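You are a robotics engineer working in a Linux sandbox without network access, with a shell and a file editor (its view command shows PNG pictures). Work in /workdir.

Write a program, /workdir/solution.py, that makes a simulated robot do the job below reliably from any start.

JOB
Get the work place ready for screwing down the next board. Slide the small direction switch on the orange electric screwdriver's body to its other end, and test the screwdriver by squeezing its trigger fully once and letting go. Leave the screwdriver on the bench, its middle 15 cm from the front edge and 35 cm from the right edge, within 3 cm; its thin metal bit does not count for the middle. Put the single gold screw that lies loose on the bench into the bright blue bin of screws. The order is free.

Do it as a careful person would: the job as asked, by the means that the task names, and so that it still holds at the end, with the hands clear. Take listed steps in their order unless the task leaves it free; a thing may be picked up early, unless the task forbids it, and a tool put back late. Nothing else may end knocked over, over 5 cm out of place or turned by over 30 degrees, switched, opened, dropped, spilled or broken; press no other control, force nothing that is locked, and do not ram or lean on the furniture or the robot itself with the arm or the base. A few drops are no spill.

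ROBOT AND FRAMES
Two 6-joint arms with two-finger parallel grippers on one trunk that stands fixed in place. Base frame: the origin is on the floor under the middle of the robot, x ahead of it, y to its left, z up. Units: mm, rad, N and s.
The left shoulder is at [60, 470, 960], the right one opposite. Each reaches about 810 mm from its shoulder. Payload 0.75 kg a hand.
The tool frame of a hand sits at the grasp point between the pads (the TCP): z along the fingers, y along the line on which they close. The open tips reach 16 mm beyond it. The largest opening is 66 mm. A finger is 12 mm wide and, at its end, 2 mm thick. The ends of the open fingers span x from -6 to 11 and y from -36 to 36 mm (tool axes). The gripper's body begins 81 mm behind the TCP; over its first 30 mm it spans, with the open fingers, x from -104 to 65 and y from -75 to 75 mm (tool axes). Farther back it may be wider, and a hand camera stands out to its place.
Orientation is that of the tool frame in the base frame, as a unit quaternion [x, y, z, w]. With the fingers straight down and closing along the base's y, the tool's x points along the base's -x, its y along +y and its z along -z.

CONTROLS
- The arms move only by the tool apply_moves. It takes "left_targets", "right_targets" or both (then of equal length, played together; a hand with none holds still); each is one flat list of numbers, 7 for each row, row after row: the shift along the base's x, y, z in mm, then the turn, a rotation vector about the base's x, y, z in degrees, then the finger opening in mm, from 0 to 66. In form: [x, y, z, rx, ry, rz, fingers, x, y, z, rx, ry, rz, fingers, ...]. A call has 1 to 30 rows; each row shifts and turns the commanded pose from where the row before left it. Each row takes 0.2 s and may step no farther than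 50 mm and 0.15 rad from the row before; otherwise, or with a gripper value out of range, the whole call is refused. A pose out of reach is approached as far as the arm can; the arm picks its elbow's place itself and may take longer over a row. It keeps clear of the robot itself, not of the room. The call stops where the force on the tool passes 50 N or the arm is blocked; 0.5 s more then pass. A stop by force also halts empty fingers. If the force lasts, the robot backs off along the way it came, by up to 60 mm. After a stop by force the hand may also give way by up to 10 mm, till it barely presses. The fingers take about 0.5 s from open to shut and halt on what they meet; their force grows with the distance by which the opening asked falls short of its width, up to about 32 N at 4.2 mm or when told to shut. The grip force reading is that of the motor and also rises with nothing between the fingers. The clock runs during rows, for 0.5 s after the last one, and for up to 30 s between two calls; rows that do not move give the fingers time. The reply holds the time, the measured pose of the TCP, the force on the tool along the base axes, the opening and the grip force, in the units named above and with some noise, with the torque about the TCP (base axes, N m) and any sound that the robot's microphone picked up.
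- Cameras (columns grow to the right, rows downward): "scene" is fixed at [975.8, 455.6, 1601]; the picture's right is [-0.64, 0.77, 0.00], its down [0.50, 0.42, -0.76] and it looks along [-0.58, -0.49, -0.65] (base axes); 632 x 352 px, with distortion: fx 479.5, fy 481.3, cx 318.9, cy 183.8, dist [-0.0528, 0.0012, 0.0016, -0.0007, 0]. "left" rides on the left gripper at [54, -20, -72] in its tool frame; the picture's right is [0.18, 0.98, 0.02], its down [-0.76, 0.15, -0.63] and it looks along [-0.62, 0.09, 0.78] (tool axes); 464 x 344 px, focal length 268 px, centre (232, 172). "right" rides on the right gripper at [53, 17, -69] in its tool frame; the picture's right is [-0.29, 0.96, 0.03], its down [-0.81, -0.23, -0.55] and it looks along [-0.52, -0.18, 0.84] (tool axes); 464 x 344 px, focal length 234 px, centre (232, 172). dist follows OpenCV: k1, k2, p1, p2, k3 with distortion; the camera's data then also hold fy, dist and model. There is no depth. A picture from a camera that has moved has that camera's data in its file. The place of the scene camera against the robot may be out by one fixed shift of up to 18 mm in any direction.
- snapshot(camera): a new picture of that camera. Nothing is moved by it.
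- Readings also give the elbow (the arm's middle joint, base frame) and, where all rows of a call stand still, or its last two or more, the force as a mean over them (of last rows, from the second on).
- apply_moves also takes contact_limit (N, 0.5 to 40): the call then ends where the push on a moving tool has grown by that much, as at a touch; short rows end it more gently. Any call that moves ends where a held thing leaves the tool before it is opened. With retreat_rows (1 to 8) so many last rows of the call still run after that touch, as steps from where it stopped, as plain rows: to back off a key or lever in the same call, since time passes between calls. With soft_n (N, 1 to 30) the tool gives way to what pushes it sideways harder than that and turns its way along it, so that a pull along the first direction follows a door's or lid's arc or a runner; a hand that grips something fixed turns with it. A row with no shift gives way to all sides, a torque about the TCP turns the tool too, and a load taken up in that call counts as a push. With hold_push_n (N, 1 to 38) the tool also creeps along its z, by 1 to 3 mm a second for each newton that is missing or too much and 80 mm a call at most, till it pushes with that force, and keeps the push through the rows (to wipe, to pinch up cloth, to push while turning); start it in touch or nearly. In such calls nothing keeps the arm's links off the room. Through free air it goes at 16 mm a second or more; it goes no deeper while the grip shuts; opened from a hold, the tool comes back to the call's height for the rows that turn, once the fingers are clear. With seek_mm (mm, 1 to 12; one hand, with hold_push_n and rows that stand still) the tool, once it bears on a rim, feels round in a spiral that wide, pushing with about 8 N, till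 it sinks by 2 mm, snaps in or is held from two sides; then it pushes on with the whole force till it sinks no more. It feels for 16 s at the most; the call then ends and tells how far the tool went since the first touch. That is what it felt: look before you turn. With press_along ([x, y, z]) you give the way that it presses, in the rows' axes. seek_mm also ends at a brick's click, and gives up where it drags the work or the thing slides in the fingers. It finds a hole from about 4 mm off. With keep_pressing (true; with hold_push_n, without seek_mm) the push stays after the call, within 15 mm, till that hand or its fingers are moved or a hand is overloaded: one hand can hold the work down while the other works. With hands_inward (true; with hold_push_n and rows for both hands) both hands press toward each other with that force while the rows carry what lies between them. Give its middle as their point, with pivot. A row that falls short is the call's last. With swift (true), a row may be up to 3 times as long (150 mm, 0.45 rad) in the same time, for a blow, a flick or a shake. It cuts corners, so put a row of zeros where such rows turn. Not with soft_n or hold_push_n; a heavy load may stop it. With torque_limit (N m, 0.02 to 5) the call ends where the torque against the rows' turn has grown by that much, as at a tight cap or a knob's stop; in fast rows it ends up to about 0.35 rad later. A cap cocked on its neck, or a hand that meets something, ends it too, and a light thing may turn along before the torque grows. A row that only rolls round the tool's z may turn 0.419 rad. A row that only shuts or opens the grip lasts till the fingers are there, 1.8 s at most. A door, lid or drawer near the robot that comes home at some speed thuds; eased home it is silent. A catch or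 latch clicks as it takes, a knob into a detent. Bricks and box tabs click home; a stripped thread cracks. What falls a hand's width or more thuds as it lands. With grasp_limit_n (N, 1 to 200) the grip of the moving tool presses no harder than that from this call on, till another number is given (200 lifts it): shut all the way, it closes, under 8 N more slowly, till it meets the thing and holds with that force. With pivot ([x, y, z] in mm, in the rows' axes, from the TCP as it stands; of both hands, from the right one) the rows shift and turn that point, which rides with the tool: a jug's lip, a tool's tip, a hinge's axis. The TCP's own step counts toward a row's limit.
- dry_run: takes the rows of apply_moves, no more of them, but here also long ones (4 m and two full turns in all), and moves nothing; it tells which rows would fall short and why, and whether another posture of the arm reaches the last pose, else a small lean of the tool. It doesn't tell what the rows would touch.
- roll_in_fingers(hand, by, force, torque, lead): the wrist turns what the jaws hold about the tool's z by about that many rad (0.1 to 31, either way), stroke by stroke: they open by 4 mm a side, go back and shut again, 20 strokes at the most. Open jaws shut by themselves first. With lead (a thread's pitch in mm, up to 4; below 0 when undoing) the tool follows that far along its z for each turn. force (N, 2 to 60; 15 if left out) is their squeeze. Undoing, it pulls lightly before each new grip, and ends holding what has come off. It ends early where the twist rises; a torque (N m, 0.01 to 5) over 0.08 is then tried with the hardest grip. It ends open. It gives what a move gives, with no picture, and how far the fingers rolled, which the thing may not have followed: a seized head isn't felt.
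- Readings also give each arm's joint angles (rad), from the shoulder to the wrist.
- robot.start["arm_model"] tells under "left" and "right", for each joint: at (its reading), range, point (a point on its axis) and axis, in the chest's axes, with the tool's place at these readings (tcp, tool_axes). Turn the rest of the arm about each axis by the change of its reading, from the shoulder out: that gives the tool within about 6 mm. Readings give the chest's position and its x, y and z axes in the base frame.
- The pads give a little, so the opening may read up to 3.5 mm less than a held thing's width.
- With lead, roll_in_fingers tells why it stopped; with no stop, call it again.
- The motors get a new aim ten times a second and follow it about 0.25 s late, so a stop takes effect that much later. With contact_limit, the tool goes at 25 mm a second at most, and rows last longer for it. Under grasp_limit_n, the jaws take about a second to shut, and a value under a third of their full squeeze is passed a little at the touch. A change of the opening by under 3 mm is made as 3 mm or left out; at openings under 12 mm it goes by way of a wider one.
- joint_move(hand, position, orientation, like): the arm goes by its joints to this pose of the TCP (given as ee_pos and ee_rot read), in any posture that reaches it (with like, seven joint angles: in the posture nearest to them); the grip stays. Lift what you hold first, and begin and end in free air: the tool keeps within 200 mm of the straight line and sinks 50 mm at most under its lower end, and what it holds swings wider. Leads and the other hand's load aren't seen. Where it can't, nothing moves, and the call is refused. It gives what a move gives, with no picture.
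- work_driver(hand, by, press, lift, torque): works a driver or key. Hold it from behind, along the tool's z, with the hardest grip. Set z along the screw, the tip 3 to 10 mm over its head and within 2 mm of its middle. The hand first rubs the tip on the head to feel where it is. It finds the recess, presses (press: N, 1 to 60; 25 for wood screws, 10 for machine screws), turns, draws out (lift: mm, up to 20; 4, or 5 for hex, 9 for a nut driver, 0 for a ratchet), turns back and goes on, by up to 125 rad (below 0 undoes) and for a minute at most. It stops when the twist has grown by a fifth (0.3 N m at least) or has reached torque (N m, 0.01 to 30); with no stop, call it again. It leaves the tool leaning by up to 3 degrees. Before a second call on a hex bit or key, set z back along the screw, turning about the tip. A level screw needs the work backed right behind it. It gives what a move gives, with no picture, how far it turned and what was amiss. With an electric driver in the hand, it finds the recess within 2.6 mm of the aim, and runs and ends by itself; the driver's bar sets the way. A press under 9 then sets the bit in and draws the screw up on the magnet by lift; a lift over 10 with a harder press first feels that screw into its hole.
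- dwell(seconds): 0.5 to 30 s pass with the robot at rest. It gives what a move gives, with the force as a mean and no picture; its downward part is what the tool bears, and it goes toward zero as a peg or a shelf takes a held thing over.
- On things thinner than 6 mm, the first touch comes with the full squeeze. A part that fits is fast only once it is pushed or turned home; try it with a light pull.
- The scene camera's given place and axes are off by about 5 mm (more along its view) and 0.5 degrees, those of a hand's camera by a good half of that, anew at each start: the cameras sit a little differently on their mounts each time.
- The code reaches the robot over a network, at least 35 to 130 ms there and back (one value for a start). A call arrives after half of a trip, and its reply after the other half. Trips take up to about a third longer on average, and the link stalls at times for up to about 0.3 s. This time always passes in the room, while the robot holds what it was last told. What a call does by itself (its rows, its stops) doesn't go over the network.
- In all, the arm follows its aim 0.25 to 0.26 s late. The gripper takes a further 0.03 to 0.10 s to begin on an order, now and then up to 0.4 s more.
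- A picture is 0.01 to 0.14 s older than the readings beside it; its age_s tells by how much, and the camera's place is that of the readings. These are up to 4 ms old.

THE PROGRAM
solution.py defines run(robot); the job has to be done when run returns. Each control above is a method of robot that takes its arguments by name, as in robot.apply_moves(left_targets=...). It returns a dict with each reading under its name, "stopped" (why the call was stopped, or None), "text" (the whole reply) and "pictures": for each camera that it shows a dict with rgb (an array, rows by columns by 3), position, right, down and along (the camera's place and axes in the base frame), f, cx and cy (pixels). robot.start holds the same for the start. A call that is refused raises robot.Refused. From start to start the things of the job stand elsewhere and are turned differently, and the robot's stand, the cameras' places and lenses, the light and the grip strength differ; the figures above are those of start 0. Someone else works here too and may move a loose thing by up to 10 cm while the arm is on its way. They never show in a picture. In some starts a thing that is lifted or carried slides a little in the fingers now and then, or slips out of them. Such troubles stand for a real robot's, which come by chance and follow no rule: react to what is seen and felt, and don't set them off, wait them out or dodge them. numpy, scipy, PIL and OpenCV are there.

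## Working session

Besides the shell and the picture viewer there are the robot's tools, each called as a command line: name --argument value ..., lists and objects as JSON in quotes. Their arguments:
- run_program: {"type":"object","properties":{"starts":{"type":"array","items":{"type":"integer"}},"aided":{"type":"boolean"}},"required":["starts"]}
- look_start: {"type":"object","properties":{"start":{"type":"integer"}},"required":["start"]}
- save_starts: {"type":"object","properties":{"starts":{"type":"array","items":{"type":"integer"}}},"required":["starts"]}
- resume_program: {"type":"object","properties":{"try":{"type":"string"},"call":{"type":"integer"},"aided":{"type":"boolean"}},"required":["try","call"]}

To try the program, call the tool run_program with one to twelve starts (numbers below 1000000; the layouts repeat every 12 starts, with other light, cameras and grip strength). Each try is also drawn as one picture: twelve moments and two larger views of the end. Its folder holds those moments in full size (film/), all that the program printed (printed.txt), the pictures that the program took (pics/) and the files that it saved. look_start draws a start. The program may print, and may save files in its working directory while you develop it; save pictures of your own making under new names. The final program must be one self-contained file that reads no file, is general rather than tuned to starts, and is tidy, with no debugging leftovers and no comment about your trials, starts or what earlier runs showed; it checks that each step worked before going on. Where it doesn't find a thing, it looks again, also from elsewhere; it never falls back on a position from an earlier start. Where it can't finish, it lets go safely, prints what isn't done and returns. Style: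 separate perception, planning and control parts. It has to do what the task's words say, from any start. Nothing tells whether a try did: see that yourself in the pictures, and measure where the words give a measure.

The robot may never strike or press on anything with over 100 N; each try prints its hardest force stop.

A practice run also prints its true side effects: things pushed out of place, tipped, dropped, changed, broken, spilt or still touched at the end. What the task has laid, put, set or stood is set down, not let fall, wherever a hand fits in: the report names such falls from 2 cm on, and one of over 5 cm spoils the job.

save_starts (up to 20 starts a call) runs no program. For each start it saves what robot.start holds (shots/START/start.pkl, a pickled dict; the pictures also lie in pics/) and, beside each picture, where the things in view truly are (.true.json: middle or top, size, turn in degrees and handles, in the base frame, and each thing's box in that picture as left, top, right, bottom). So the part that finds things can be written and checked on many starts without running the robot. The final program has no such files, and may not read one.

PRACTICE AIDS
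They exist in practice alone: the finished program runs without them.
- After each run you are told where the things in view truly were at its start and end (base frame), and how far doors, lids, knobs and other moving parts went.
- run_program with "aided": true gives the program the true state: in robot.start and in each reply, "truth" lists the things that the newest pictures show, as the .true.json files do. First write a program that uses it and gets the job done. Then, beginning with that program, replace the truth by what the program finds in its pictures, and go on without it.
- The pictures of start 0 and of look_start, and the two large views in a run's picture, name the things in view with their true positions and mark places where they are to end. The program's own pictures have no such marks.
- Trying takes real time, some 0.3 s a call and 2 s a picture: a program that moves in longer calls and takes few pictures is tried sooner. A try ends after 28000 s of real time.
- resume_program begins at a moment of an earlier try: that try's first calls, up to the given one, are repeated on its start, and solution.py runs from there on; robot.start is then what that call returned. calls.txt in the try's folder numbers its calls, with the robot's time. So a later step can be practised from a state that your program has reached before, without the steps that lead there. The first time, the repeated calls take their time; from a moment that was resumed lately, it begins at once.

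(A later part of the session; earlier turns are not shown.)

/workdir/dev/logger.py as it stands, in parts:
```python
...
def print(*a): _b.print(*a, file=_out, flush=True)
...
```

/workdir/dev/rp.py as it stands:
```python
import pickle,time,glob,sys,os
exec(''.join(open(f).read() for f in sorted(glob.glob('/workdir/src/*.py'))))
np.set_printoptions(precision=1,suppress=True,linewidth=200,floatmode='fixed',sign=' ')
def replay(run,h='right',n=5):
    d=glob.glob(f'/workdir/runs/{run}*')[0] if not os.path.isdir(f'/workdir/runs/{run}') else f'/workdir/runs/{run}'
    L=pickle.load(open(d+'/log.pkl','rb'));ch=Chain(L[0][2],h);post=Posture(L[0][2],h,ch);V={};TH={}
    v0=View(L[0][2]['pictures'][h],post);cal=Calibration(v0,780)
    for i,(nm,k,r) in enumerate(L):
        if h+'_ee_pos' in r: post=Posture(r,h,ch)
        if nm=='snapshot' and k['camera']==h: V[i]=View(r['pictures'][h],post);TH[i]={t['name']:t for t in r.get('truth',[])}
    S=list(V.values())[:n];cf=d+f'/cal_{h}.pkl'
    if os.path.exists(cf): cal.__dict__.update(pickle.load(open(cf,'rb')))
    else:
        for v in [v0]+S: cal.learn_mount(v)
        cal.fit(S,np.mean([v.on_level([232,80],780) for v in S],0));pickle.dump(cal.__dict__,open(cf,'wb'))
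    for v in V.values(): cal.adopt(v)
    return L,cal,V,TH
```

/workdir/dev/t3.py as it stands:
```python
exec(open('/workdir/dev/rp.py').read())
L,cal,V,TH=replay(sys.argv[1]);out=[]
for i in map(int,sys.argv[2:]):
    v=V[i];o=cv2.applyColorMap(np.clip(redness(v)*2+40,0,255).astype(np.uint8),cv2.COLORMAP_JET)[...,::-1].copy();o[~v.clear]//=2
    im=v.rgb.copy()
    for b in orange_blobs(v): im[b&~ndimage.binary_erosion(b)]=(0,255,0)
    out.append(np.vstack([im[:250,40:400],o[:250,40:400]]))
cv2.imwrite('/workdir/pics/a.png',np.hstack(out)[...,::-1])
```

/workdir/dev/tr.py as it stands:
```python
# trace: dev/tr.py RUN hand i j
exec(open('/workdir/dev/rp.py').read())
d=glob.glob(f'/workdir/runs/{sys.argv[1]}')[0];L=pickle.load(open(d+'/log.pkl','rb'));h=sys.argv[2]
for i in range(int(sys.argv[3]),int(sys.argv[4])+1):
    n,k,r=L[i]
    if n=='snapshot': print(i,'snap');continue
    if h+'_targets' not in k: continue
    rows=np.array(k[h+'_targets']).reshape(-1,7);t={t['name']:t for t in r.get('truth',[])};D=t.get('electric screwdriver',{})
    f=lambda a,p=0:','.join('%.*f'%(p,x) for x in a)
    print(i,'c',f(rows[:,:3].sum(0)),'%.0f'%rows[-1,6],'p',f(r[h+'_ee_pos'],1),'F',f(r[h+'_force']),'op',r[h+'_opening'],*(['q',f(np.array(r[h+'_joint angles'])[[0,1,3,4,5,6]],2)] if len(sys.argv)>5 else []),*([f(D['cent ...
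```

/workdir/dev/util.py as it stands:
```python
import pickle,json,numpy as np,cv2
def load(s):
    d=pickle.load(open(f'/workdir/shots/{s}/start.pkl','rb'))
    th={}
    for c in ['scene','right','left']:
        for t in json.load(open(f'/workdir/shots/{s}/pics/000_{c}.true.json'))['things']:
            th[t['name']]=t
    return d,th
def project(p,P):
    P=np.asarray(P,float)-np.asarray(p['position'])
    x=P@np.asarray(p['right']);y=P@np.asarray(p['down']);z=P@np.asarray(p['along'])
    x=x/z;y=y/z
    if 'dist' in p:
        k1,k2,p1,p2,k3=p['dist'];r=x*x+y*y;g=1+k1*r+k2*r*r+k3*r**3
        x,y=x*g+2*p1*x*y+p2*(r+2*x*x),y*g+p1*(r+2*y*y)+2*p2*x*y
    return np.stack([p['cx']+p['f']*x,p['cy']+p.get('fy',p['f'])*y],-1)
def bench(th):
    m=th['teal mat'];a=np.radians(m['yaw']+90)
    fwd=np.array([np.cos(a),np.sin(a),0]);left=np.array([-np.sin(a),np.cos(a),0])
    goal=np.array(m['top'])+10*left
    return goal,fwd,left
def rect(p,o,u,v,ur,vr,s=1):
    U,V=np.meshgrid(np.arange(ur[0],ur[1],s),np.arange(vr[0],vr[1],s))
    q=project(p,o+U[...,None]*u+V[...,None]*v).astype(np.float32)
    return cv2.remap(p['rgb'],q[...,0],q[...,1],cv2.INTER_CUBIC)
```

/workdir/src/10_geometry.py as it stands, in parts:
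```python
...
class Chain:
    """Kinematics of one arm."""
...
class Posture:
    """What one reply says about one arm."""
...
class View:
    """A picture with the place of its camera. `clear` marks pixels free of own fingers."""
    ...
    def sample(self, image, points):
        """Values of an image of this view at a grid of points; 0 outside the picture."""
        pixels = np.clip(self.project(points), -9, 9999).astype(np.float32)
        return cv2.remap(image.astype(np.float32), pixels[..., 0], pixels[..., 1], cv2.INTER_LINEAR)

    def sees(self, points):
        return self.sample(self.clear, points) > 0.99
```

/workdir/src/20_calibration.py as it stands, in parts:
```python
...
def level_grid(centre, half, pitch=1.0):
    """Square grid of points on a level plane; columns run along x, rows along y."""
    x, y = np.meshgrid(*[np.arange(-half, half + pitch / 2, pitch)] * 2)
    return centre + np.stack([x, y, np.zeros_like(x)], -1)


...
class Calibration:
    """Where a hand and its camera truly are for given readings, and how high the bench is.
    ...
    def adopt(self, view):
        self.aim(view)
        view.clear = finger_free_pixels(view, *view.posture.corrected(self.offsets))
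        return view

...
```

run_program --starts '[1,2,3,5,6,7,10,11]' --aided true

```text
start 1: the program ran to its end; ended at 265 s after 203 calls; force stops 0; side effects: none; picture: runs/012_start1/film.png
truly, at the start (base frame, mm): direction switch middle [368.0, -399.0, 824.0], slid to 0.0 (shut 0.0, open 9.0); screwdriver trigger middle [396.0, -357.0, 800.0], turned to -0.0 degrees (shut 0.0, open 6.0); electric screwdriver middle [371.0, -403.0, 800.0], turned -94.0 degrees; teal mat top [358.0, -318.0, 778.0], turned -94.0 degrees; bright blue parts bin middle [440.0, 155.0, 801.0], turned 127.0 degrees; torque ring middle [374.0, -302.0, 800.0], turned to -0.0 degrees (shut -60.0, open 60.0); screwdriver bit middle [377.0, -261.0, 800.0], turned to -0.0 degrees (shut 0.0, open 360.0); dark blue parts bin middle [670.0, 643.0, 798.0], turned -95.0 degrees; power board middle [694.0, 260.0, 818.0], turned -91.0 degrees
truly, at the end (base frame, mm): direction switch middle [356.0, -312.0, 824.0], slid to 9.0 (shut 0.0, open 9.0); screwdriver trigger middle [383.0, -260.0, 800.0], turned to -0.0 degrees (shut 0.0, open 6.0); electric screwdriver middle [360.0, -307.0, 800.0], turned -91.0 degrees; teal mat top [358.0, -318.0, 778.0], turned -94.0 degrees; bright blue parts bin middle [440.0, 155.0, 801.0], turned 127.0 degrees; torque ring middle [359.0, -206.0, 800.0], turned to -0.0 degrees (shut -60.0, open 60.0); screwdriver bit middle [360.0, -164.0, 800.0], turned to -14038.0 degrees (shut 0.0, open 360.0); screwdriver cord middle [642.0, -569.0, 784.0]
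truly, parts that move: direction switch slides from 0 (shut) to 9 (open) mm: 0 at the start, 0 to 9 on the way, 9 at the end; screwdriver trigger turns from 0 (shut) to 6 (open) degrees: -0 at the start, -0 to 6 on the way, -0 at the end; torque ring turns from -60 (shut) to 60 (open) degrees: -0 at the start, -0 to -0 on the way, -0 at the end; screwdriver bit turns from 0 (shut) to 360 (open) degrees: -0 at the start, -14038 to -0 on the way, -14038 at the end; air screwdriver bit turns from 0 (shut) to 360 (open) degrees: 0 at the start, 0 to 0 on the way, 0 at the end; air screwdriver lever turns from 0 (shut) to 6 (open) degrees: -0 at the start, -0 to -0 on the way, -0 at the end

start 2: the program ran to its end; ended at 235 s after 182 calls; force stops 0; side effects: none; picture: runs/012_start2/film.png
truly, at the start (base frame, mm): screwdriver trigger middle [528.0, -270.0, 805.0], turned to -0.0 degrees (shut 0.0, open 6.0); electric screwdriver middle [502.0, -316.0, 805.0], turned -94.0 degrees; teal mat top [487.0, -248.0, 783.0], turned -94.0 degrees; thin stray screw middle [427.0, 128.0, 785.0], turned -94.0 degrees; bright blue parts bin middle [538.0, 333.0, 806.0], turned -75.0 degrees; torque ring middle [506.0, -215.0, 805.0], turned to 0.0 degrees (shut -60.0, open 60.0); screwdriver bit middle [509.0, -173.0, 805.0], turned to -0.0 degrees (shut 0.0, open 360.0)
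truly, at the end (base frame, mm): direction switch middle [484.0, -241.0, 829.0], slid to 9.0 (shut 0.0, open 9.0); screwdriver trigger middle [512.0, -190.0, 805.0], turned to -0.0 degrees (shut 0.0, open 6.0); electric screwdriver middle [488.0, -236.0, 805.0], turned -92.0 degrees; teal mat top [487.0, -248.0, 783.0], turned -94.0 degrees; bright blue parts bin middle [538.0, 333.0, 806.0], turned -75.0 degrees; torque ring middle [489.0, -135.0, 805.0], turned to 0.0 degrees (shut -60.0, open 60.0); screwdriver bit middle [490.0, -94.0, 805.0], turned to -12917.4 degrees (shut 0.0, open 360.0)
truly, parts that move: screwdriver trigger turns from 0 (shut) to 6 (open) degrees: -0 at the start, -0 to 6 on the way, -0 at the end; torque ring turns from -60 (shut) to 60 (open) degrees: 0 at the start, 0 to 0 on the way, 0 at the end; screwdriver bit turns from 0 (shut) to 360 (open) degrees: -0 at the start, -12917.4 to -0 on the way, -12917.4 at the end; direction switch slides from 0 (shut) to 9 (open) mm: 0 at the start, 0 to 9 on the way, 9 at the end; air screwdriver bit turns from 0 (shut) to 360 (open) degrees: 0 at the start, 0 to 0 on the way, 0 at the end

start 3: the program ran to its end; ended at 250 s after 200 calls; force stops 0; side effects: none; picture: runs/012_start3/film.png
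truly, at the start (base frame, mm): screwdriver trigger middle [607.0, -270.0, 796.0], turned to -0.0 degrees (shut 0.0, open 6.0); electric screwdriver middle [589.0, -318.0, 796.0], turned -86.0 degrees; teal mat top [547.0, -245.0, 774.0], turned -86.0 degrees; bright blue parts bin middle [590.0, 284.0, 797.0], turned 74.0 degrees; screwdriver bit middle [575.0, -177.0, 796.0], turned to -0.0 degrees (shut 0.0, open 360.0); torque ring middle [578.0, -218.0, 796.0], turned to -0.0 degrees (shut -60.0, open 60.0)
truly, at the end (base frame, mm): screwdriver trigger middle [561.0, -186.0, 796.0], turned to -0.0 degrees (shut 0.0, open 6.0); electric screwdriver middle [545.0, -235.0, 796.0], turned -84.0 degrees; teal mat top [547.0, -245.0, 774.0], turned -86.0 degrees; thin stray screw middle [588.0, 282.0, 795.0], turned 4.0 degrees; bright blue parts bin middle [590.0, 284.0, 797.0], turned 74.0 degrees; torque ring middle [531.0, -134.0, 796.0], turned to 0.0 degrees (shut -60.0, open 60.0); screwdriver bit middle [526.0, -93.0, 796.0], turned to -10410.2 degrees (shut 0.0, open 360.0)
truly, parts that move: screwdriver trigger turns from 0 (shut) to 6 (open) degrees: -0 at the start, -0 to 6 on the way, -0 at the end; screwdriver bit turns from 0 (shut) to 360 (open) degrees: -0 at the start, -10410.2 to -0 on the way, -10410.2 at the end; torque ring turns from -60 (shut) to 60 (open) degrees: -0 at the start, -0 to -0 on the way, 0 at the end; direction switch slides from 0 (shut) to 9 (open) mm: 0 at the start, 0 to 9 on the way, 9 at the end; air screwdriver bit turns from 0 (shut) to 360 (open) degrees: 0 at the start, 0 to 0 on the way, 0 at the end

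start 5: the program ran to its end; ended at 227 s after 176 calls; force stops 0; side effects: none; picture: runs/012_start5/film.png
truly, at the start (base frame, mm): screwdriver trigger middle [492.0, -274.0, 795.0], turned to -0.0 degrees (shut 0.0, open 6.0); electric screwdriver middle [474.0, -323.0, 795.0], turned -85.0 degrees; teal mat top [421.0, -266.0, 773.0], turned -85.0 degrees; thin stray screw middle [302.0, 96.0, 775.0], turned -85.0 degrees; bright blue parts bin middle [297.0, 316.0, 796.0], turned 40.0 degrees; screwdriver bit middle [458.0, -181.0, 795.0], turned to -0.0 degrees (shut 0.0, open 360.0); torque ring middle [462.0, -222.0, 795.0], turned to 0.0 degrees (shut -60.0, open 60.0)
truly, at the end (base frame, mm): direction switch middle [414.0, -262.0, 819.0], slid to 9.0 (shut 0.0, open 9.0); screwdriver trigger middle [433.0, -208.0, 795.0], turned to -0.0 degrees (shut 0.0, open 6.0); electric screwdriver middle [417.0, -257.0, 795.0], turned -83.0 degrees; teal mat top [421.0, -266.0, 773.0], turned -85.0 degrees; thin stray screw middle [290.0, 313.0, 792.0], turned -132.0 degrees; bright blue parts bin middle [297.0, 316.0, 796.0], turned 40.0 degrees; torque ring middle [401.0, -157.0, 795.0], turned to -0.0 degrees (shut -60.0, open 60.0); power board middle [665.0, 356.0, 813.0], turned -82.0 degrees; screwdriver bit middle [396.0, -116.0, 795.0], turned to -10310.8 degrees (shut 0.0, open 360.0); aluminium chassis plate middle [687.0, 335.0, 821.0], turned -82.0 degrees
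truly, parts that move: screwdriver trigger turns from 0 (shut) to 6 (open) degrees: -0 at the start, -0 to 6 on the way, -0 at the end; screwdriver bit turns from 0 (shut) to 360 (open) degrees: -0 at the start, -10310.8 to -0 on the way, -10310.8 at the end; torque ring turns from -60 (shut) to 60 (open) degrees: 0 at the start, 0 to 0 on the way, -0 at the end; direction switch slides from 0 (shut) to 9 (open) mm: 0 at the start, 0 to 9 on the way, 9 at the end; air screwdriver bit turns from 0 (shut) to 360 (open) degrees: 0 at the start, 0 to 0 on the way, 0 at the end

start 6: the program ran to its end; ended at 248 s after 191 calls; force stops 0; side effects: none; picture: runs/012_start6/film.png
truly, at the start (base frame, mm): direction switch middle [428.0, -127.0, 828.0], slid to 0.0 (shut 0.0, open 9.0); screwdriver trigger middle [453.0, -83.0, 803.0], turned to -0.0 degrees (shut 0.0, open 6.0); electric screwdriver middle [432.0, -131.0, 803.0], turned -89.0 degrees; teal mat top [405.0, -196.0, 781.0], turned -89.0 degrees; thin stray screw middle [311.0, 173.0, 784.0], turned -89.0 degrees; bright blue parts bin middle [386.0, 379.0, 804.0], turned -91.0 degrees; torque ring middle [426.0, -30.0, 803.0], turned to -0.0 degrees (shut -60.0, open 60.0); screwdriver bit middle [425.0, 12.0, 803.0], turned to -0.0 degrees (shut 0.0, open 360.0)
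truly, at the end (base frame, mm): direction switch middle [402.0, -189.0, 828.0], slid to 9.0 (shut 0.0, open 9.0); screwdriver trigger middle [424.0, -135.0, 803.0], turned to -0.0 degrees (shut 0.0, open 6.0); electric screwdriver middle [405.0, -184.0, 803.0], turned -86.0 degrees; teal mat top [405.0, -196.0, 781.0], turned -89.0 degrees; thin stray screw middle [383.0, 381.0, 803.0], turned -100.0 degrees; bright blue parts bin middle [386.0, 379.0, 804.0], turned -91.0 degrees; torque ring middle [394.0, -83.0, 803.0], turned to -0.0 degrees (shut -60.0, open 60.0); power board middle [691.0, 408.0, 821.0], turned -86.0 degrees; screwdriver bit middle [391.0, -42.0, 803.0], turned to -11257.1 degrees (shut 0.0, open 360.0); aluminium chassis plate middle [712.0, 385.0, 829.0], turned -86.0 degrees
truly, parts that move: direction switch slides from 0 (shut) to 9 (open) mm: 0 at the start, 0 to 9 on the way, 9 at the end; screwdriver trigger turns from 0 (shut) to 6 (open) degrees: -0 at the start, -0 to 6 on the way, -0 at the end; torque ring turns from -60 (shut) to 60 (open) degrees: -0 at the start, -0 to -0 on the way, -0 at the end; screwdriver bit turns from 0 (shut) to 360 (open) degrees: -0 at the start, -11257.1 to -0 on the way, -11257.1 at the end; air screwdriver bit turns from 0 (shut) to 360 (open) degrees: 0 at the start, 0 to 0 on the way, 0 at the end; air screwdriver lever turns from 0 (shut) to 6 (open) degrees: -0 at the start, -0 to -0 on the way, -0 at the end

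start 7: the program ran to its end; ended at 235 s after 181 calls; force stops 0; side effects: none; picture: runs/012_start7/film.png
truly, at the start (base frame, mm): direction switch middle [429.0, -135.0, 828.0], slid to 0.0 (shut 0.0, open 9.0); screwdriver trigger middle [452.0, -91.0, 804.0], turned to -0.0 degrees (shut 0.0, open 6.0); electric screwdriver middle [432.0, -139.0, 804.0], turned -87.0 degrees; teal mat top [387.0, -236.0, 782.0], turned -87.0 degrees; thin stray screw middle [282.0, 131.0, 784.0], turned -87.0 degrees; bright blue parts bin middle [309.0, 215.0, 805.0], turned -142.0 degrees; screwdriver bit middle [422.0, 3.0, 804.0], turned to -0.0 degrees (shut 0.0, open 360.0); torque ring middle [424.0, -39.0, 804.0], turned to -0.0 degrees (shut -60.0, open 60.0)
truly, at the end (base frame, mm): direction switch middle [382.0, -236.0, 828.0], slid to 9.0 (shut 0.0, open 9.0); screwdriver trigger middle [402.0, -182.0, 804.0], turned to -0.0 degrees (shut 0.0, open 6.0); electric screwdriver middle [384.0, -231.0, 804.0], turned -85.0 degrees; teal mat top [387.0, -236.0, 782.0], turned -87.0 degrees; thin stray screw middle [307.0, 220.0, 801.0], turned -30.0 degrees; bright blue parts bin middle [309.0, 215.0, 805.0], turned -142.0 degrees; torque ring middle [373.0, -130.0, 804.0], turned to -0.0 degrees (shut -60.0, open 60.0); power board middle [654.0, 377.0, 821.0], turned -84.0 degrees; screwdriver bit middle [369.0, -89.0, 804.0], turned to -11522.8 degrees (shut 0.0, open 360.0); screwdriver cord middle [693.0, -446.0, 787.0]; aluminium chassis plate middle [676.0, 355.0, 829.0], turned -84.0 degrees
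truly, parts that move: direction switch slides from 0 (shut) to 9 (open) mm: 0 at the start, 0 to 9 on the way, 9 at the end; screwdriver trigger turns from 0 (shut) to 6 (open) degrees: -0 at the start, -0 to 6 on the way, -0 at the end; screwdriver bit turns from 0 (shut) to 360 (open) degrees: -0 at the start, -11522.8 to -0 on the way, -11522.8 at the end; torque ring turns from -60 (shut) to 60 (open) degrees: -0 at the start, -0 to -0 on the way, -0 at the end; air screwdriver bit turns from 0 (shut) to 360 (open) degrees: 0 at the start, 0 to 0 on the way, 0 at the end; air screwdriver lever turns from 0 (shut) to 6 (open) degrees: -0 at the start, -0 to -0 on the way, -0 at the end

start 10: the program ran to its end; ended at 223 s after 177 calls; force stops 0; side effects: none; picture: runs/012_start10/film.png
truly, at the start (base frame, mm): direction switch middle [521.0, -293.0, 830.0], slid to 0.0 (shut 0.0, open 9.0); screwdriver trigger middle [542.0, -248.0, 805.0], turned to -0.0 degrees (shut 0.0, open 6.0); electric screwdriver middle [524.0, -297.0, 805.0], turned -85.0 degrees; teal mat top [481.0, -313.0, 784.0], turned -85.0 degrees; bright blue parts bin middle [406.0, 242.0, 806.0], turned -72.0 degrees; torque ring middle [512.0, -196.0, 805.0], turned to -0.0 degrees (shut -60.0, open 60.0); screwdriver bit middle [508.0, -155.0, 805.0], turned to -0.0 degrees (shut 0.0, open 360.0)
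truly, at the end (base frame, mm): screwdriver trigger middle [491.0, -253.0, 805.0], turned to -0.0 degrees (shut 0.0, open 6.0); electric screwdriver middle [475.0, -303.0, 805.0], turned -83.0 degrees; teal mat top [481.0, -313.0, 784.0], turned -85.0 degrees; thin stray screw middle [408.0, 244.0, 806.0], turned -37.0 degrees; bright blue parts bin middle [406.0, 242.0, 806.0], turned -72.0 degrees; torque ring middle [460.0, -203.0, 805.0], turned to -0.0 degrees (shut -60.0, open 60.0); screwdriver bit middle [454.0, -162.0, 805.0], turned to -13349.0 degrees (shut 0.0, open 360.0)
truly, parts that move: direction switch slides from 0 (shut) to 9 (open) mm: 0 at the start, 0 to 9 on the way, 9 at the end; screwdriver trigger turns from 0 (shut) to 6 (open) degrees: -0 at the start, -0 to 6 on the way, -0 at the end; torque ring turns from -60 (shut) to 60 (open) degrees: -0 at the start, -0 to -0 on the way, -0 at the end; screwdriver bit turns from 0 (shut) to 360 (open) degrees: -0 at the start, -13349 to -0 on the way, -13349 at the end; air screwdriver bit turns from 0 (shut) to 360 (open) degrees: 0 at the start, 0 to 0 on the way, 0 at the end

start 11: the program ran to its end; ended at 244 s after 194 calls; force stops 0; side effects: none; picture: runs/012_start11/film.png
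truly, at the start (base frame, mm): direction switch middle [460.0, -301.0, 826.0], slid to 0.0 (shut 0.0, open 9.0); screwdriver trigger middle [482.0, -257.0, 802.0], turned to -0.0 degrees (shut 0.0, open 6.0); electric screwdriver middle [463.0, -305.0, 802.0], turned -86.0 degrees; teal mat top [439.0, -205.0, 780.0], turned -86.0 degrees; thin stray screw middle [329.0, 160.0, 783.0], turned -86.0 degrees; bright blue parts bin middle [383.0, 318.0, 803.0], turned -92.0 degrees; torque ring middle [454.0, -204.0, 802.0], turned to 0.0 degrees (shut -60.0, open 60.0); screwdriver bit middle [451.0, -163.0, 802.0], turned to -0.0 degrees (shut 0.0, open 360.0)
truly, at the end (base frame, mm): direction switch middle [433.0, -203.0, 826.0], slid to 9.0 (shut 0.0, open 9.0); screwdriver trigger middle [454.0, -149.0, 802.0], turned to -0.0 degrees (shut 0.0, open 6.0); electric screwdriver middle [436.0, -198.0, 802.0], turned -85.0 degrees; teal mat top [439.0, -205.0, 780.0], turned -86.0 degrees; thin stray screw middle [382.0, 315.0, 800.0], turned -124.0 degrees; bright blue parts bin middle [383.0, 318.0, 803.0], turned -92.0 degrees; board screw middle [637.0, 319.0, 789.0], turned -83.0 degrees; torque ring middle [424.0, -97.0, 802.0], turned to -0.0 degrees (shut -60.0, open 60.0); power board middle [699.0, 410.0, 820.0], turned -83.0 degrees; screwdriver bit middle [421.0, -56.0, 802.0], turned to -12245.0 degrees (shut 0.0, open 360.0); aluminium chassis plate middle [721.0, 388.0, 828.0], turned -83.0 degrees
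truly, parts that move: direction switch slides from 0 (shut) to 9 (open) mm: 0 at the start, 0 to 9 on the way, 9 at the end; screwdriver trigger turns from 0 (shut) to 6 (open) degrees: -0 at the start, -0 to 6 on the way, -0 at the end; torque ring turns from -60 (shut) to 60 (open) degrees: 0 at the start, 0 to 0 on the way, -0 at the end; screwdriver bit turns from 0 (shut) to 360 (open) degrees: -0 at the start, -12245 to -0 on the way, -12245 at the end; air screwdriver bit turns from 0 (shut) to 360 (open) degrees: 0 at the start, 0 to 0 on the way, 0 at the end
```

```bash
cd /workdir && python3 dev/ev.py
```

```text
012_start1 calls 204 Fmax 43 drv +1,+1 dz -2,-0 screw [1, -1, 22] trig 40.0 clicks 2 DONE
     trouble 52 the screwdriver did not come to rest at its place
012_start10 calls 178 Fmax 32 drv -5,+0 dz +4,-4 screw [2, 2, 23] trig 39.6 clicks 2 DONE
012_start11 calls 195 Fmax 26 drv -3,-3 dz -0,+1 screw [-1, -3, 20] trig 38.6 clicks 2 DONE
     trouble 21 the right hand met something on its way down
     trouble 67 the screwdriver was no longer where it had been seen
012_start2 calls 183 Fmax 36 drv +0,+2 dz -0,+2 screw [-2, -11, 20] trig 39.6 clicks 2 DONE
012_start3 calls 201 Fmax 33 drv -1,+0 dz -1,+2 screw [-1, -2, 21] trig 38.9 clicks 2 DONE
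012_start5 calls 177 Fmax 27 drv -3,-1 dz +1,-3 screw [-7, -3, 19] trig 39.6 clicks 2 DONE
012_start6 calls 192 Fmax 31 drv +0,+2 dz -0,+4 screw [-3, 2, 22] trig 39.4 clicks 2 DONE
     trouble 59 the screwdriver was no longer where it had been seen
012_start7 calls 182 Fmax 28 drv -3,-5 dz -5,-4 screw [-2, 5, 19] trig 39.2 clicks 2 DONE
```

```bash
cd /workdir && python3 dev/tr.py 012_start1 right 30 51; python3 dev/tr.py 012_start11 right 18 23; python3 dev/tr.py 012_start11 right 62 67; python3 dev/t3.py 012_start11 67; cp pics/a.png pics/b.png; python3 dev/t3.py 012_start6 59; python3 -c "
import cv2,numpy as np
cv2.imwrite('pics/a.png',np.hstack([cv2.imread('pics/b.png'),cv2.imread('pics/a.png')]))"
```

```text
30 c -1,0,-10 66 p 367.9,-409.8,851.6 F 2,-1,7 op 66.0 371,-403,800 0.0
31 c 0,-0,-10 66 p 368.9,-409.4,842.4 F 4,0,7 op 66.0 371,-403,800 0.0
32 c -1,-0,-10 66 p 367.6,-409.2,831.9 F 4,0,6 op 66.0 371,-403,800 0.0
33 c 1,-1,-10 66 p 368.8,-408.7,822.7 F 3,1,7 op 66.0 371,-403,800 0.0
34 c -0,-1,-9 66 p 367.0,-411.2,811.5 F -1,1,6 op 66.0 371,-403,800 0.0
35 c 1,1,-5 66 p 370.2,-410.1,807.5 F 5,1,7 op 66.0 371,-403,800 0.0
36 c -2,0,-2 66 p 367.7,-409.0,804.6 F 4,0,7 op 66.0 371,-403,800 0.0
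37 snap
38 c 0,0,0 36 p 367.3,-409.1,804.2 F -1,-0,3 op 43.9 370,-403,800 0.0
39 c 4,1,9 36 p 367.2,-408.9,804.4 F 14,2,-8 op 43.9 370,-403,800 -0.0
40 c 0,-0,15 36 p 362.0,-409.3,814.3 F 4,0,-17 op 43.9 364,-403,810 0.0
41 c 5,0,5 36 p 365.3,-409.2,817.3 F -2,0,-18 op 43.9 368,-403,813 -0.0
42 c -2,24,2 36 p 364.4,-387.6,820.3 F -2,-2,-15 op 43.9 367,-382,816 -0.0
43 c -4,26,-1 36 p 362.6,-362.2,823.0 F -8,-4,-11 op 43.9 365,-356,819 0.0
44 c -4,25,-4 36 p 360.9,-336.6,825.6 F -14,-7,-5 op 43.9 364,-331,822 0.0
45 c -4,23,-6 36 p 361.2,-319.8,825.6 F -13,-17,10 op 41.3 363,-324,800 -0.0
46 c -5,6,-10 36 p 361.9,-318.4,825.6 F -11,-23,35 op 41.5 364,-323,801 -0.0
47 c 0,0,0 66 p 361.5,-318.6,825.7 F 4,2,1 op 65.5 364,-324,800 0.0
48 c 3,2,10 66 p 359.5,-304.3,824.5 F -2,-2,5 op 65.5 364,-324,800 0.0
49 c 2,-15,80 66 p 358.7,-319.0,892.0 F -1,-0,-10 op 65.5 364,-324,800 0.0
50 c 2,-0,12 66 p 361.9,-319.8,905.3 F 3,1,-7 op 65.5 364,-324,800 0.0
51 c -5,1,17 66 p 356.5,-317.7,921.2 F -3,-1,-9 op 65.5 364,-324,800 0.0
18 c -23,2,-6 66 p 461.7,-310.8,902.3 F 16,6,-3 op 65.9 463,-305,802 0.0
19 c -1,2,-22 66 p 458.5,-307.7,881.6 F 15,7,-2 op 65.9 463,-305,802 0.0
20 c 2,-1,-10 66 p 462.5,-307.2,880.0 F 8,5,3 op 65.9 463,-305,802 0.0
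21 c -2,-1,-9 66 p 462.1,-307.2,876.3 F 3,1,7 op 65.9 463,-305,802 0.0
22 c 2,1,13 66 p 461.8,-308.0,876.5 F 1,1,-5 op 65.9 463,-305,802 0.0
23 c 0,1,29 66 p 460.2,-309.0,898.5 F 1,-0,-9 op 65.9 463,-305,802 0.0
62 c -8,-8,-19 42 p 436.4,-202.5,895.4 F 10,10,1 op 41.9 438,-197,802 0.0
63 c 2,-0,-18 42 p 439.1,-202.5,884.1 F 6,6,3 op 41.9 438,-197,802 0.0
64 c -0,-0,-12 42 p 439.0,-202.8,878.4 F 2,2,7 op 41.9 438,-197,802 0.0
65 c -0,0,-9 42 p 438.5,-204.3,868.8 F -3,-2,3 op 41.9 438,-197,802 0.0
66 c 0,2,-5 42 p 439.0,-202.4,863.6 F -2,-3,3 op 41.9 438,-197,802 0.0
67 snap
```

View /workdir/pics/a.png

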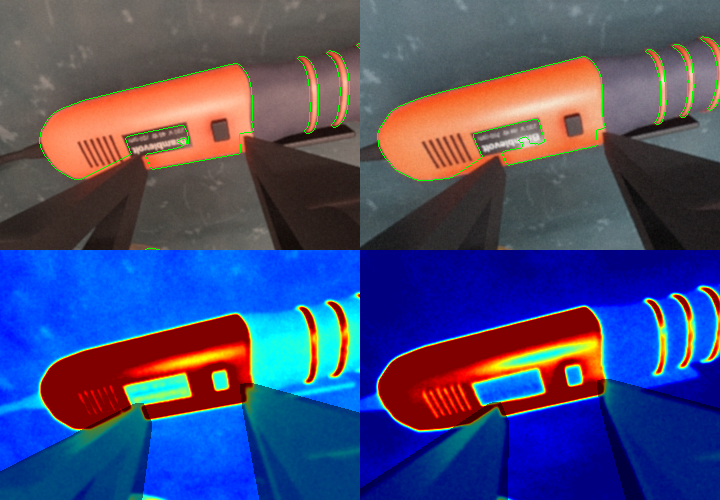

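```bash
cd /workdir && python3 - <<'E'
exec(open('/workdir/dev/rp.py').read())
sys.path.insert(0,'/workdir/dev')
from util import load,bench
np.set_printoptions(precision=2)
A=[];ims=[]
for s in range(39):
    d,th=load(s);g,f,l=bench(th);h='right'
    v=View(d['pictures'][h],Posture(d,h,Chain(d,h)));Calibration(v,780).adopt(v)
    m=ndimage.binary_erosion(~v.clear,iterations=8);im=cv2.GaussianBlur(v.rgb.astype(np.float32),(0,0),2);px=im[m];px=px[(px.mean(1)>12)&(px.mean(1)<90)]
    c=np.median(px/px.mean(1,keepdims=True),0)
    G=level_grid(g,100,4);S=v.sample(im,G)[v.sees(G)];t=np.median(S,0) if len(S)>100 else np.ones(3)*np.nan
    A.append(np.r_[c[0]/c[1],c[2]/c[1],t[0]/t[1],t[2]/t[1],t[0]/t[1]/(c[0]/c[1]),t[2]/t[1]/(c[2]/c[1]),t[1]])
    ims.append((c[0]/c[1],np.vstack([cv2.resize(x,(174,129),interpolation=cv2.INTER_AREA) for x in (v.rgb,np.clip(v.rgb/c,0,255).astype(np.uint8))])))
print(np.nanpercentile(A,[0,10,50,90,100],axis=0))
ims.sort(key=lambda x:x[0]);cv2.imwrite('pics/a.png',np.hstack([x[1] for x in ims[:4]+ims[-4:]])[...,::-1])
E
```

```text
[[   0.92    0.88    0.74    0.94    0.78    0.99  104.27]
 [   0.95    0.96    0.78    0.99    0.80    1.01  117.80]
 [   1.01    1.00    0.85    1.03    0.82    1.05  129.65]
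 [   1.11    1.07    0.93    1.13    0.86    1.07  148.28]
 [   1.30    1.13    1.06    1.16    0.90    1.10  150.16]]
```

View /workdir/pics/a.png

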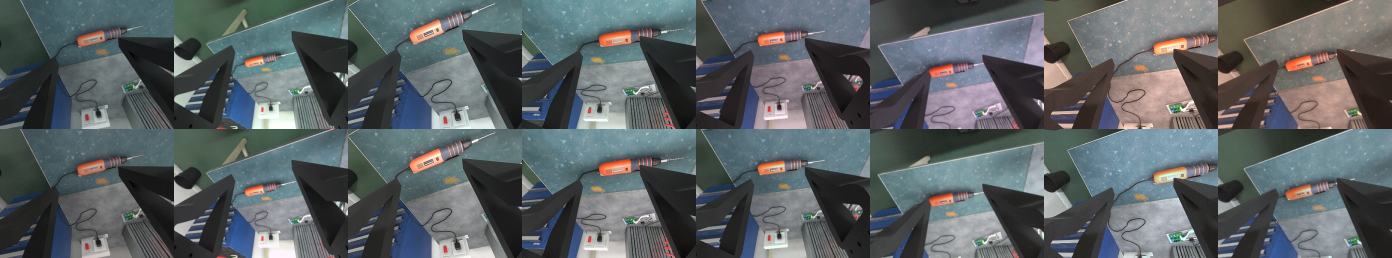

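```bash
cd /workdir && wc -l src/*.py && cat src/10_geometry.py src/20_calibration.py
```

```text
  170 src/10_geometry.py
  187 src/20_calibration.py
  216 src/30_driver.py
  136 src/40_small.py
  136 src/50_planning.py
  163 src/60_control.py
  290 src/70_job.py
 1298 total
"""Gets the work place ready: loose screw into the blue bin; screwdriver switched over,
tested and laid at its place.

Parts: geometry, perception, planning, control, and the job that ties them together.
Units are mm, rad and N in the base frame. A hand's "tip" is the point midway between the
ends of its fingers.
"""
from contextlib import suppress
from dataclasses import dataclass, replace
from itertools import combinations, product

import cv2
import numpy as np
from scipy import ndimage
from scipy.optimize import least_squares
from scipy.spatial.transform import Rotation

FROM_FRONT, FROM_RIGHT = 150.0, 350.0   # where the screwdriver's middle is to end
BENCH_HEIGHT = 780.0                    # nominal; each arm measures it before it goes near

UP = np.array([0.0, 0.0, 1.0])
FINGERS_DOWN = np.diag([-1.0, 1.0, -1.0])
TIP = np.array([3.3, 0.0, 16.0])        # in the tool frame
WIDE_OPEN = 66.0


class StepFailed(Exception):
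    """A step of the job could not be finished; the message says why."""


# ======================================================================== geometry

def turn(vector):
    """Rotation matrix of a rotation vector."""
    return cv2.Rodrigues(np.asarray(vector, float))[0]


def turn_vector(matrix):
    return Rotation.from_matrix(matrix).as_rotvec()


def unit(vector):
    return vector / np.linalg.norm(vector, axis=-1, keepdims=True)


def heading(angle):
    """Level unit vector at this angle from the base's x."""
    return np.array([np.cos(angle), np.sin(angle), 0.0])


def bearing(vector):
    return float(np.arctan2(vector[1], vector[0]))


def wrap(angle, period=2 * np.pi):
    return (angle + period / 2) % period - period / 2


def at_height(point, z):
    return np.array([point[0], point[1], z], float)


def level_distance(a, b):
    return float(np.hypot(a[0] - b[0], a[1] - b[1]))


def finger_section(rise):
    """A finger's extent this far above its end: (least x, most x, thickness), tool axes."""
    return -1.5 - 0.36 * rise, 8.1 + 0.2 * rise, 2.5 + 0.45 * rise


class Chain:
    """Kinematics of one arm."""

    def __init__(self, start, side):
        model = start["arm_model"][side]
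        chest, axes = np.array(start["chest position"]), np.array(start["chest axes"])
        self.moving = [i for i, (low, high) in enumerate(model["range"]) if high > low]
        self.rest = np.array(model["at"])[self.moving]
        self.axes = unit(np.array(model["axis"])[self.moving] @ axes)
        self.points = np.array(model["point"])[self.moving] @ axes + chest
        self.tcp = np.array(model["tcp"]) @ axes + chest
        self.tool = Rotation.from_matrix((np.array(model["tool_axes"]) @ axes).T).as_matrix()
        self.shoulder, elbow, wrist = self.points[[1, 2, 4]]
        self.span = np.linalg.norm(elbow - self.shoulder) + np.linalg.norm(wrist - elbow)
        self.hand_length = np.linalg.norm(self.tcp - wrist) + TIP[2]

    def forward(self, angles):
        """(TCP, tool axes, joint axes, joint points) at these joint angles."""
        rot, shift, axes, points = np.eye(3), np.zeros(3), [], []
        for axis, point, change in zip(self.axes, self.points, angles - self.rest):
            axes.append(rot @ axis)
            points.append(rot @ point + shift)
            joint = turn(axes[-1] * change)
            rot, shift = joint @ rot, joint @ (shift - points[-1]) + points[-1]
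        return rot @ self.tcp + shift, rot @ self.tool, np.array(axes), np.array(points)

    def inverse(self, tcp, tool, angles):
        """Joint angles near the given ones that give this tool pose."""
        for _ in range(60):
            here, rot, axes, points = self.forward(angles)
            miss = np.r_[(tcp - here) / 300, turn_vector(tool @ rot.T)]
            if np.abs(miss).max() < 1e-5:
                break
            slope = np.r_[np.cross(axes, here - points).T / 300, axes.T]
            step = np.linalg.solve(slope.T @ slope + 1e-4 * np.eye(6), slope.T @ miss)
            angles = angles + step / max(1.0, np.abs(step).max() / 0.25)
        return angles


class Posture:
    """What one reply says about one arm."""

    def __init__(self, reply, side, chain):
        self.tcp = np.array(reply[side + "_ee_pos"], float)
        self.tool = Rotation.from_quat(reply[side + "_ee_rot"]).as_matrix()
        self.angles = np.array(reply[side + "_joint angles"])[chain.moving]
        self.axes, self.points = chain.forward(self.angles)[2:]
        self.opening = float(reply[side + "_opening"])
        self.force = np.array(reply.get(side + "_mean force", reply[side + "_force"]), float)

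    def corrected(self, offsets):
        """(TCP, tool axes) when the joints truly stand these angles from their readings."""
        tcp, tool = self.tcp, self.tool
        for axis, point, offset in zip(self.axes[::-1], self.points[::-1], offsets[::-1]):
            joint = turn(axis * offset)
            tcp, tool = joint @ (tcp - point) + point, joint @ tool
        return tcp, tool


class View:
    """A picture with the place of its camera. `clear` marks pixels free of own fingers."""

    def __init__(self, picture, posture=None):
        self.rgb = np.ascontiguousarray(picture["rgb"], np.uint8)
        self.focal = np.array([picture["f"], picture.get("fy", picture["f"])], float)
        self.centre = np.array([picture["cx"], picture["cy"]], float) - 0.5
        self.barrel = float(picture["dist"][0]) if "dist" in picture else 0.0
        self.place = np.array(picture["position"], float)
        self.axes = Rotation.from_matrix(
            np.column_stack([picture[name] for name in ("right", "down", "along")])).as_matrix()
        self.posture = posture
        self.clear = np.ones(self.rgb.shape[:2], bool)

    def project(self, points):
        local = (points - self.place) @ self.axes
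        flat = local[..., :2] / np.maximum(local[..., 2:], 1.0)
        if self.barrel:
            flat = flat * (1 + self.barrel * np.minimum((flat ** 2).sum(-1, keepdims=True), 2.0))
        return flat * self.focal + self.centre

    def rays(self, pixels):
        flat = (np.asarray(pixels, float) - self.centre) / self.focal
        flat = flat / (1 + self.barrel * (flat ** 2).sum(-1, keepdims=True))
        return unit(flat @ self.axes[:, :2].T + self.axes[:, 2])

    def on_level(self, pixels, z):
        """Where these pixels' rays meet the level plane at height z."""
        rays = self.rays(pixels)
        return self.place + rays * (z - self.place[2]) / np.minimum(rays[..., 2:], -1e-3)

    def sample(self, image, points):
        """Values of an image of this view at a grid of points; 0 outside the picture."""
        pixels = np.clip(self.project(points), -9, 9999).astype(np.float32)
        return cv2.remap(image.astype(np.float32), pixels[..., 0], pixels[..., 1], cv2.INTER_LINEAR)

    def sees(self, points):
        return self.sample(self.clear, points) > 0.99


# ======================================================================== perception

def finger_outline(opening):
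    """The three edges that outline each finger's end, as point pairs in the tool frame."""
    (far, near, thick), (far_up, near_up, thick_up) = finger_section(0), finger_section(20)
    y, z = opening / 2, TIP[2]
    edges = np.array([[[near, y + thick, z], [near_up, y + thick_up, z - 20]],
                      [[far, y, z], [near, y, z]],
                      [[far_up, y + 2, z - 20], [far, y, z]]])
    return np.concatenate([edges, edges[:, ::-1] * [1, -1, 1]])


def measure_mount_shift(view):
    """How far a hand camera sits from its given place (tool axes), judged by where it sees
    the finger ends. None if they do not stand out from what is behind them."""
    posture = view.posture
    outline = finger_outline(posture.opening)
    light = cv2.GaussianBlur(np.minimum(view.rgb.max(2), 130).astype(np.float32), (0, 0), 0.8)

    def stations(shift):
        ends = view.project((outline - shift) @ posture.tool.T + posture.tcp)
        run = ends[:, 1:] - ends[:, :1]
        points = ends[:, :1] + np.linspace(0.15, 0.85, 10)[:, None] * run
        return points.reshape(-1, 2), np.repeat(unit(run[:, 0, ::-1] * [1, -1]), 10, axis=0)

    def contrast(points, outward):
        outside, inside = (ndimage.map_coordinates(light, [p[..., 1], p[..., 0]], order=1)
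                           for p in (points + outward, points - outward))
        return outside - inside

    def fit_of(shift):
        points, normals = stations(shift)
        return np.minimum(contrast(points, 2.5 * normals), 40).mean()

    to_tool = posture.tool.T @ view.axes
    trials = product(np.arange(-7, 7.1, 1.0), np.arange(-7, 7.1, 1.0), np.arange(-9, 9.1, 3.0))
    shift = max((to_tool @ trial for trial in trials), key=fit_of)
    for width in (5, 3):
        points, normals = stations(shift)
        probes = points + np.arange(-width, width + 0.1, 0.25)[:, None, None] * normals
        strength = contrast(probes, normals)
        edge, sharp = probes[strength.argmax(0), np.arange(len(points))], strength.max(0) > 8

        def misses(trial):
            return ((edge - stations(trial)[0]) * normals).sum(1)[sharp]

        shift = least_squares(lambda s: np.r_[misses(s) / 0.5, s / 6], shift, loss="soft_l1").x
    return shift if (np.abs(misses(shift)) < 1).sum() > 0.8 * len(points) else None


def finger_free_pixels(view, tcp, tool):
    covered = np.zeros(view.rgb.shape[:2], np.uint8)
    for sign in (-1, 1):
        corners = []
        for rise in (0, 80):
            far, near, thick = finger_section(rise)
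            corners += [[x, sign * (view.posture.opening / 2 + y), TIP[2] - rise]
                        for x in (far, near) for y in (0, thick)]
        pixels = view.project(np.array(corners) @ tool.T + tcp)
        cv2.fillConvexPoly(covered, cv2.convexHull(np.round(pixels).astype(np.int32)), 1)
    return cv2.dilate(covered, np.ones((7, 7), np.uint8)) == 0


def level_grid(centre, half, pitch=1.0):
    """Square grid of points on a level plane; columns run along x, rows along y."""
    x, y = np.meshgrid(*[np.arange(-half, half + pitch / 2, pitch)] * 2)
    return centre + np.stack([x, y, np.zeros_like(x)], -1)


def bench_texture(view, grid):
    """The bench top's fine pattern on a grid, and where the view shows it well."""
    hsv = cv2.cvtColor(cv2.GaussianBlur(view.rgb, (0, 0), 1.2), cv2.COLOR_RGB2HSV)
    things = ndimage.binary_dilation((hsv[..., 2] < 45) | (hsv[..., 1] > 150), iterations=4)
    usable = view.sample(view.clear & ~things, grid) > 0.99
    usable &= unit(view.place - grid)[..., 2] > 0.55
    shade = view.sample(np.log(view.rgb.mean(2) + 10), grid)
    weight = cv2.GaussianBlur(usable.astype(np.float32), (0, 0), 5) + 1e-4
    ground = cv2.GaussianBlur(shade * usable, (0, 0), 5) / weight
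    return cv2.GaussianBlur((shade - ground) * usable, (0, 0), 1.2), usable


def match_textures(first, second, search, half=13):
    """Grid cells (column, row) in each of two textures that show the same spots."""
    both = ndimage.minimum_filter(first[1] & second[1], 2 * half + 1)
    reach, found = half + search, []
    for row, column in product(range(reach, len(both) - reach, 20), repeat=2):
        if not both[row, column]:
            continue
        patch = first[0][row - half:row + half + 1, column - half:column + half + 1]
        area = second[0][row - reach:row + reach + 1, column - reach:column + reach + 1]
        score = cv2.matchTemplate(area, patch, cv2.TM_CCOEFF_NORMED)
        _, best, _, (i, j) = cv2.minMaxLoc(score)
        if best < 0.6 or min(i, j) == 0 or max(i, j) == 2 * search:
            continue
        before, after = score[[j, j - 1], [i - 1, i]], score[[j, j + 1], [i + 1, i]]
        shift = np.array([i, j]) - search + (after - before) / (4 * best - 2 * (after + before) + 1e-6)
        score[max(j - 3, 0):j + 4, max(i - 3, 0):i + 4] = 0
        if score.max() < best - 0.12:
            found.append(np.r_[column, row, shift + [column, row]])
    if len(found) < 6:
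        return None
    here, there = np.array(found)[:, :2].copy(), np.array(found)[:, 2:].copy()
    agree = cv2.estimateAffine2D(here, there, ransacReprojThreshold=1 + search / 15)[1][:, 0] > 0
    return (here[agree], there[agree]) if agree.sum() >= 6 else None


class Calibration:
    """Where a hand and its camera truly are for given readings, and how high the bench is.

    The finger ends in the pictures fix the camera on the hand. The bench top's pattern, seen
    from several postures, fixes the joints' offsets, the camera's twist and the bench's height.
    """

    # Expected size of: six joint offsets, camera twist, what is left of the camera's shift.
    SPREAD = np.r_[np.radians([0.1, 0.3, 0.3, 3, 3, 3, 0.3, 0.3, 0.3]), 0.3, 0.3, 0.4]

    def __init__(self, view, bench_guess):
        posture = view.posture
        self.mount_place = (view.place - posture.tcp) @ posture.tool
        self.mount_axes = posture.tool.T @ view.axes
        top = view.rays(view.centre * [1, 0]) @ posture.tool
        self.sight = unit(top + unit(TIP - self.mount_place))   # amid the picture's clear part
        self.mount_shifts = []
        self.errors = np.zeros(len(self.SPREAD))
        self.bench_z = bench_guess

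    @property
    def offsets(self):
        return self.errors[:6]

    def learn_mount(self, view):
        """Takes a view that still has its given place."""
        shift = measure_mount_shift(view)
        if shift is not None:
            self.mount_shifts.append(shift)

    def aim(self, view):
        """Gives the view its true place and axes."""
        tcp, tool = view.posture.corrected(self.offsets)
        twist = turn(self.errors[6:9])
        shift = np.median(self.mount_shifts, axis=0) if self.mount_shifts else 0.0
        mount = twist @ (self.mount_place + shift + self.errors[9:] - TIP) + TIP
        view.place, view.axes = tcp + tool @ mount, tool @ twist @ self.mount_axes

    def adopt(self, view):
        self.aim(view)
        view.clear = finger_free_pixels(view, *view.posture.corrected(self.offsets))
        return view

    def fit(self, views, centre):
        """Fits to views of the bench round `centre`; True if they then agree well."""
        for search in (36, 10, 4):
            pairs = self._pairs([self.adopt(view) for view in views], centre, search)
            if len(pairs) < 3:
                return False
            slack = 0.1 * search

            def cost(values):
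                miss = self._misses(values, views, pairs)
                size = np.linalg.norm(miss, axis=1, keepdims=True) + 1e-9
                tamed = miss / size * np.sqrt(np.log1p((size / slack) ** 2))
                return np.r_[tamed.ravel(), values[:-1] / self.SPREAD]

            best = least_squares(cost, np.r_[self.errors, self.bench_z],
                                 x_scale=np.r_[self.SPREAD, 10], max_nfev=25).x
            miss = np.linalg.norm(self._misses(best, views, pairs), axis=1)
        return bool(self.mount_shifts) and (miss < 0.7).sum() > max(120, 0.6 * len(miss))

    def _pairs(self, views, centre, search):
        grid = level_grid(at_height(centre, self.bench_z), 340)
        textures = [bench_texture(view, grid) for view in views]
        pairs = []
        for i, j in combinations(range(len(views)), 2):
            cells = match_textures(textures[i], textures[j], search)
            if cells is not None:
                here, there = (grid[0, 0] + np.c_[c, np.zeros(len(c))] for c in cells)
                pairs.append((views[i], views[i].project(here), views[j], views[j].project(there)))
        return pairs

    def _misses(self, values, views, pairs):
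        self.errors, self.bench_z = values[:-1].copy(), float(values[-1])
        for view in views:
            self.aim(view)
        return np.concatenate([second.project(first.on_level(here, self.bench_z)) - there
                               for first, here, second, there in pairs])
```

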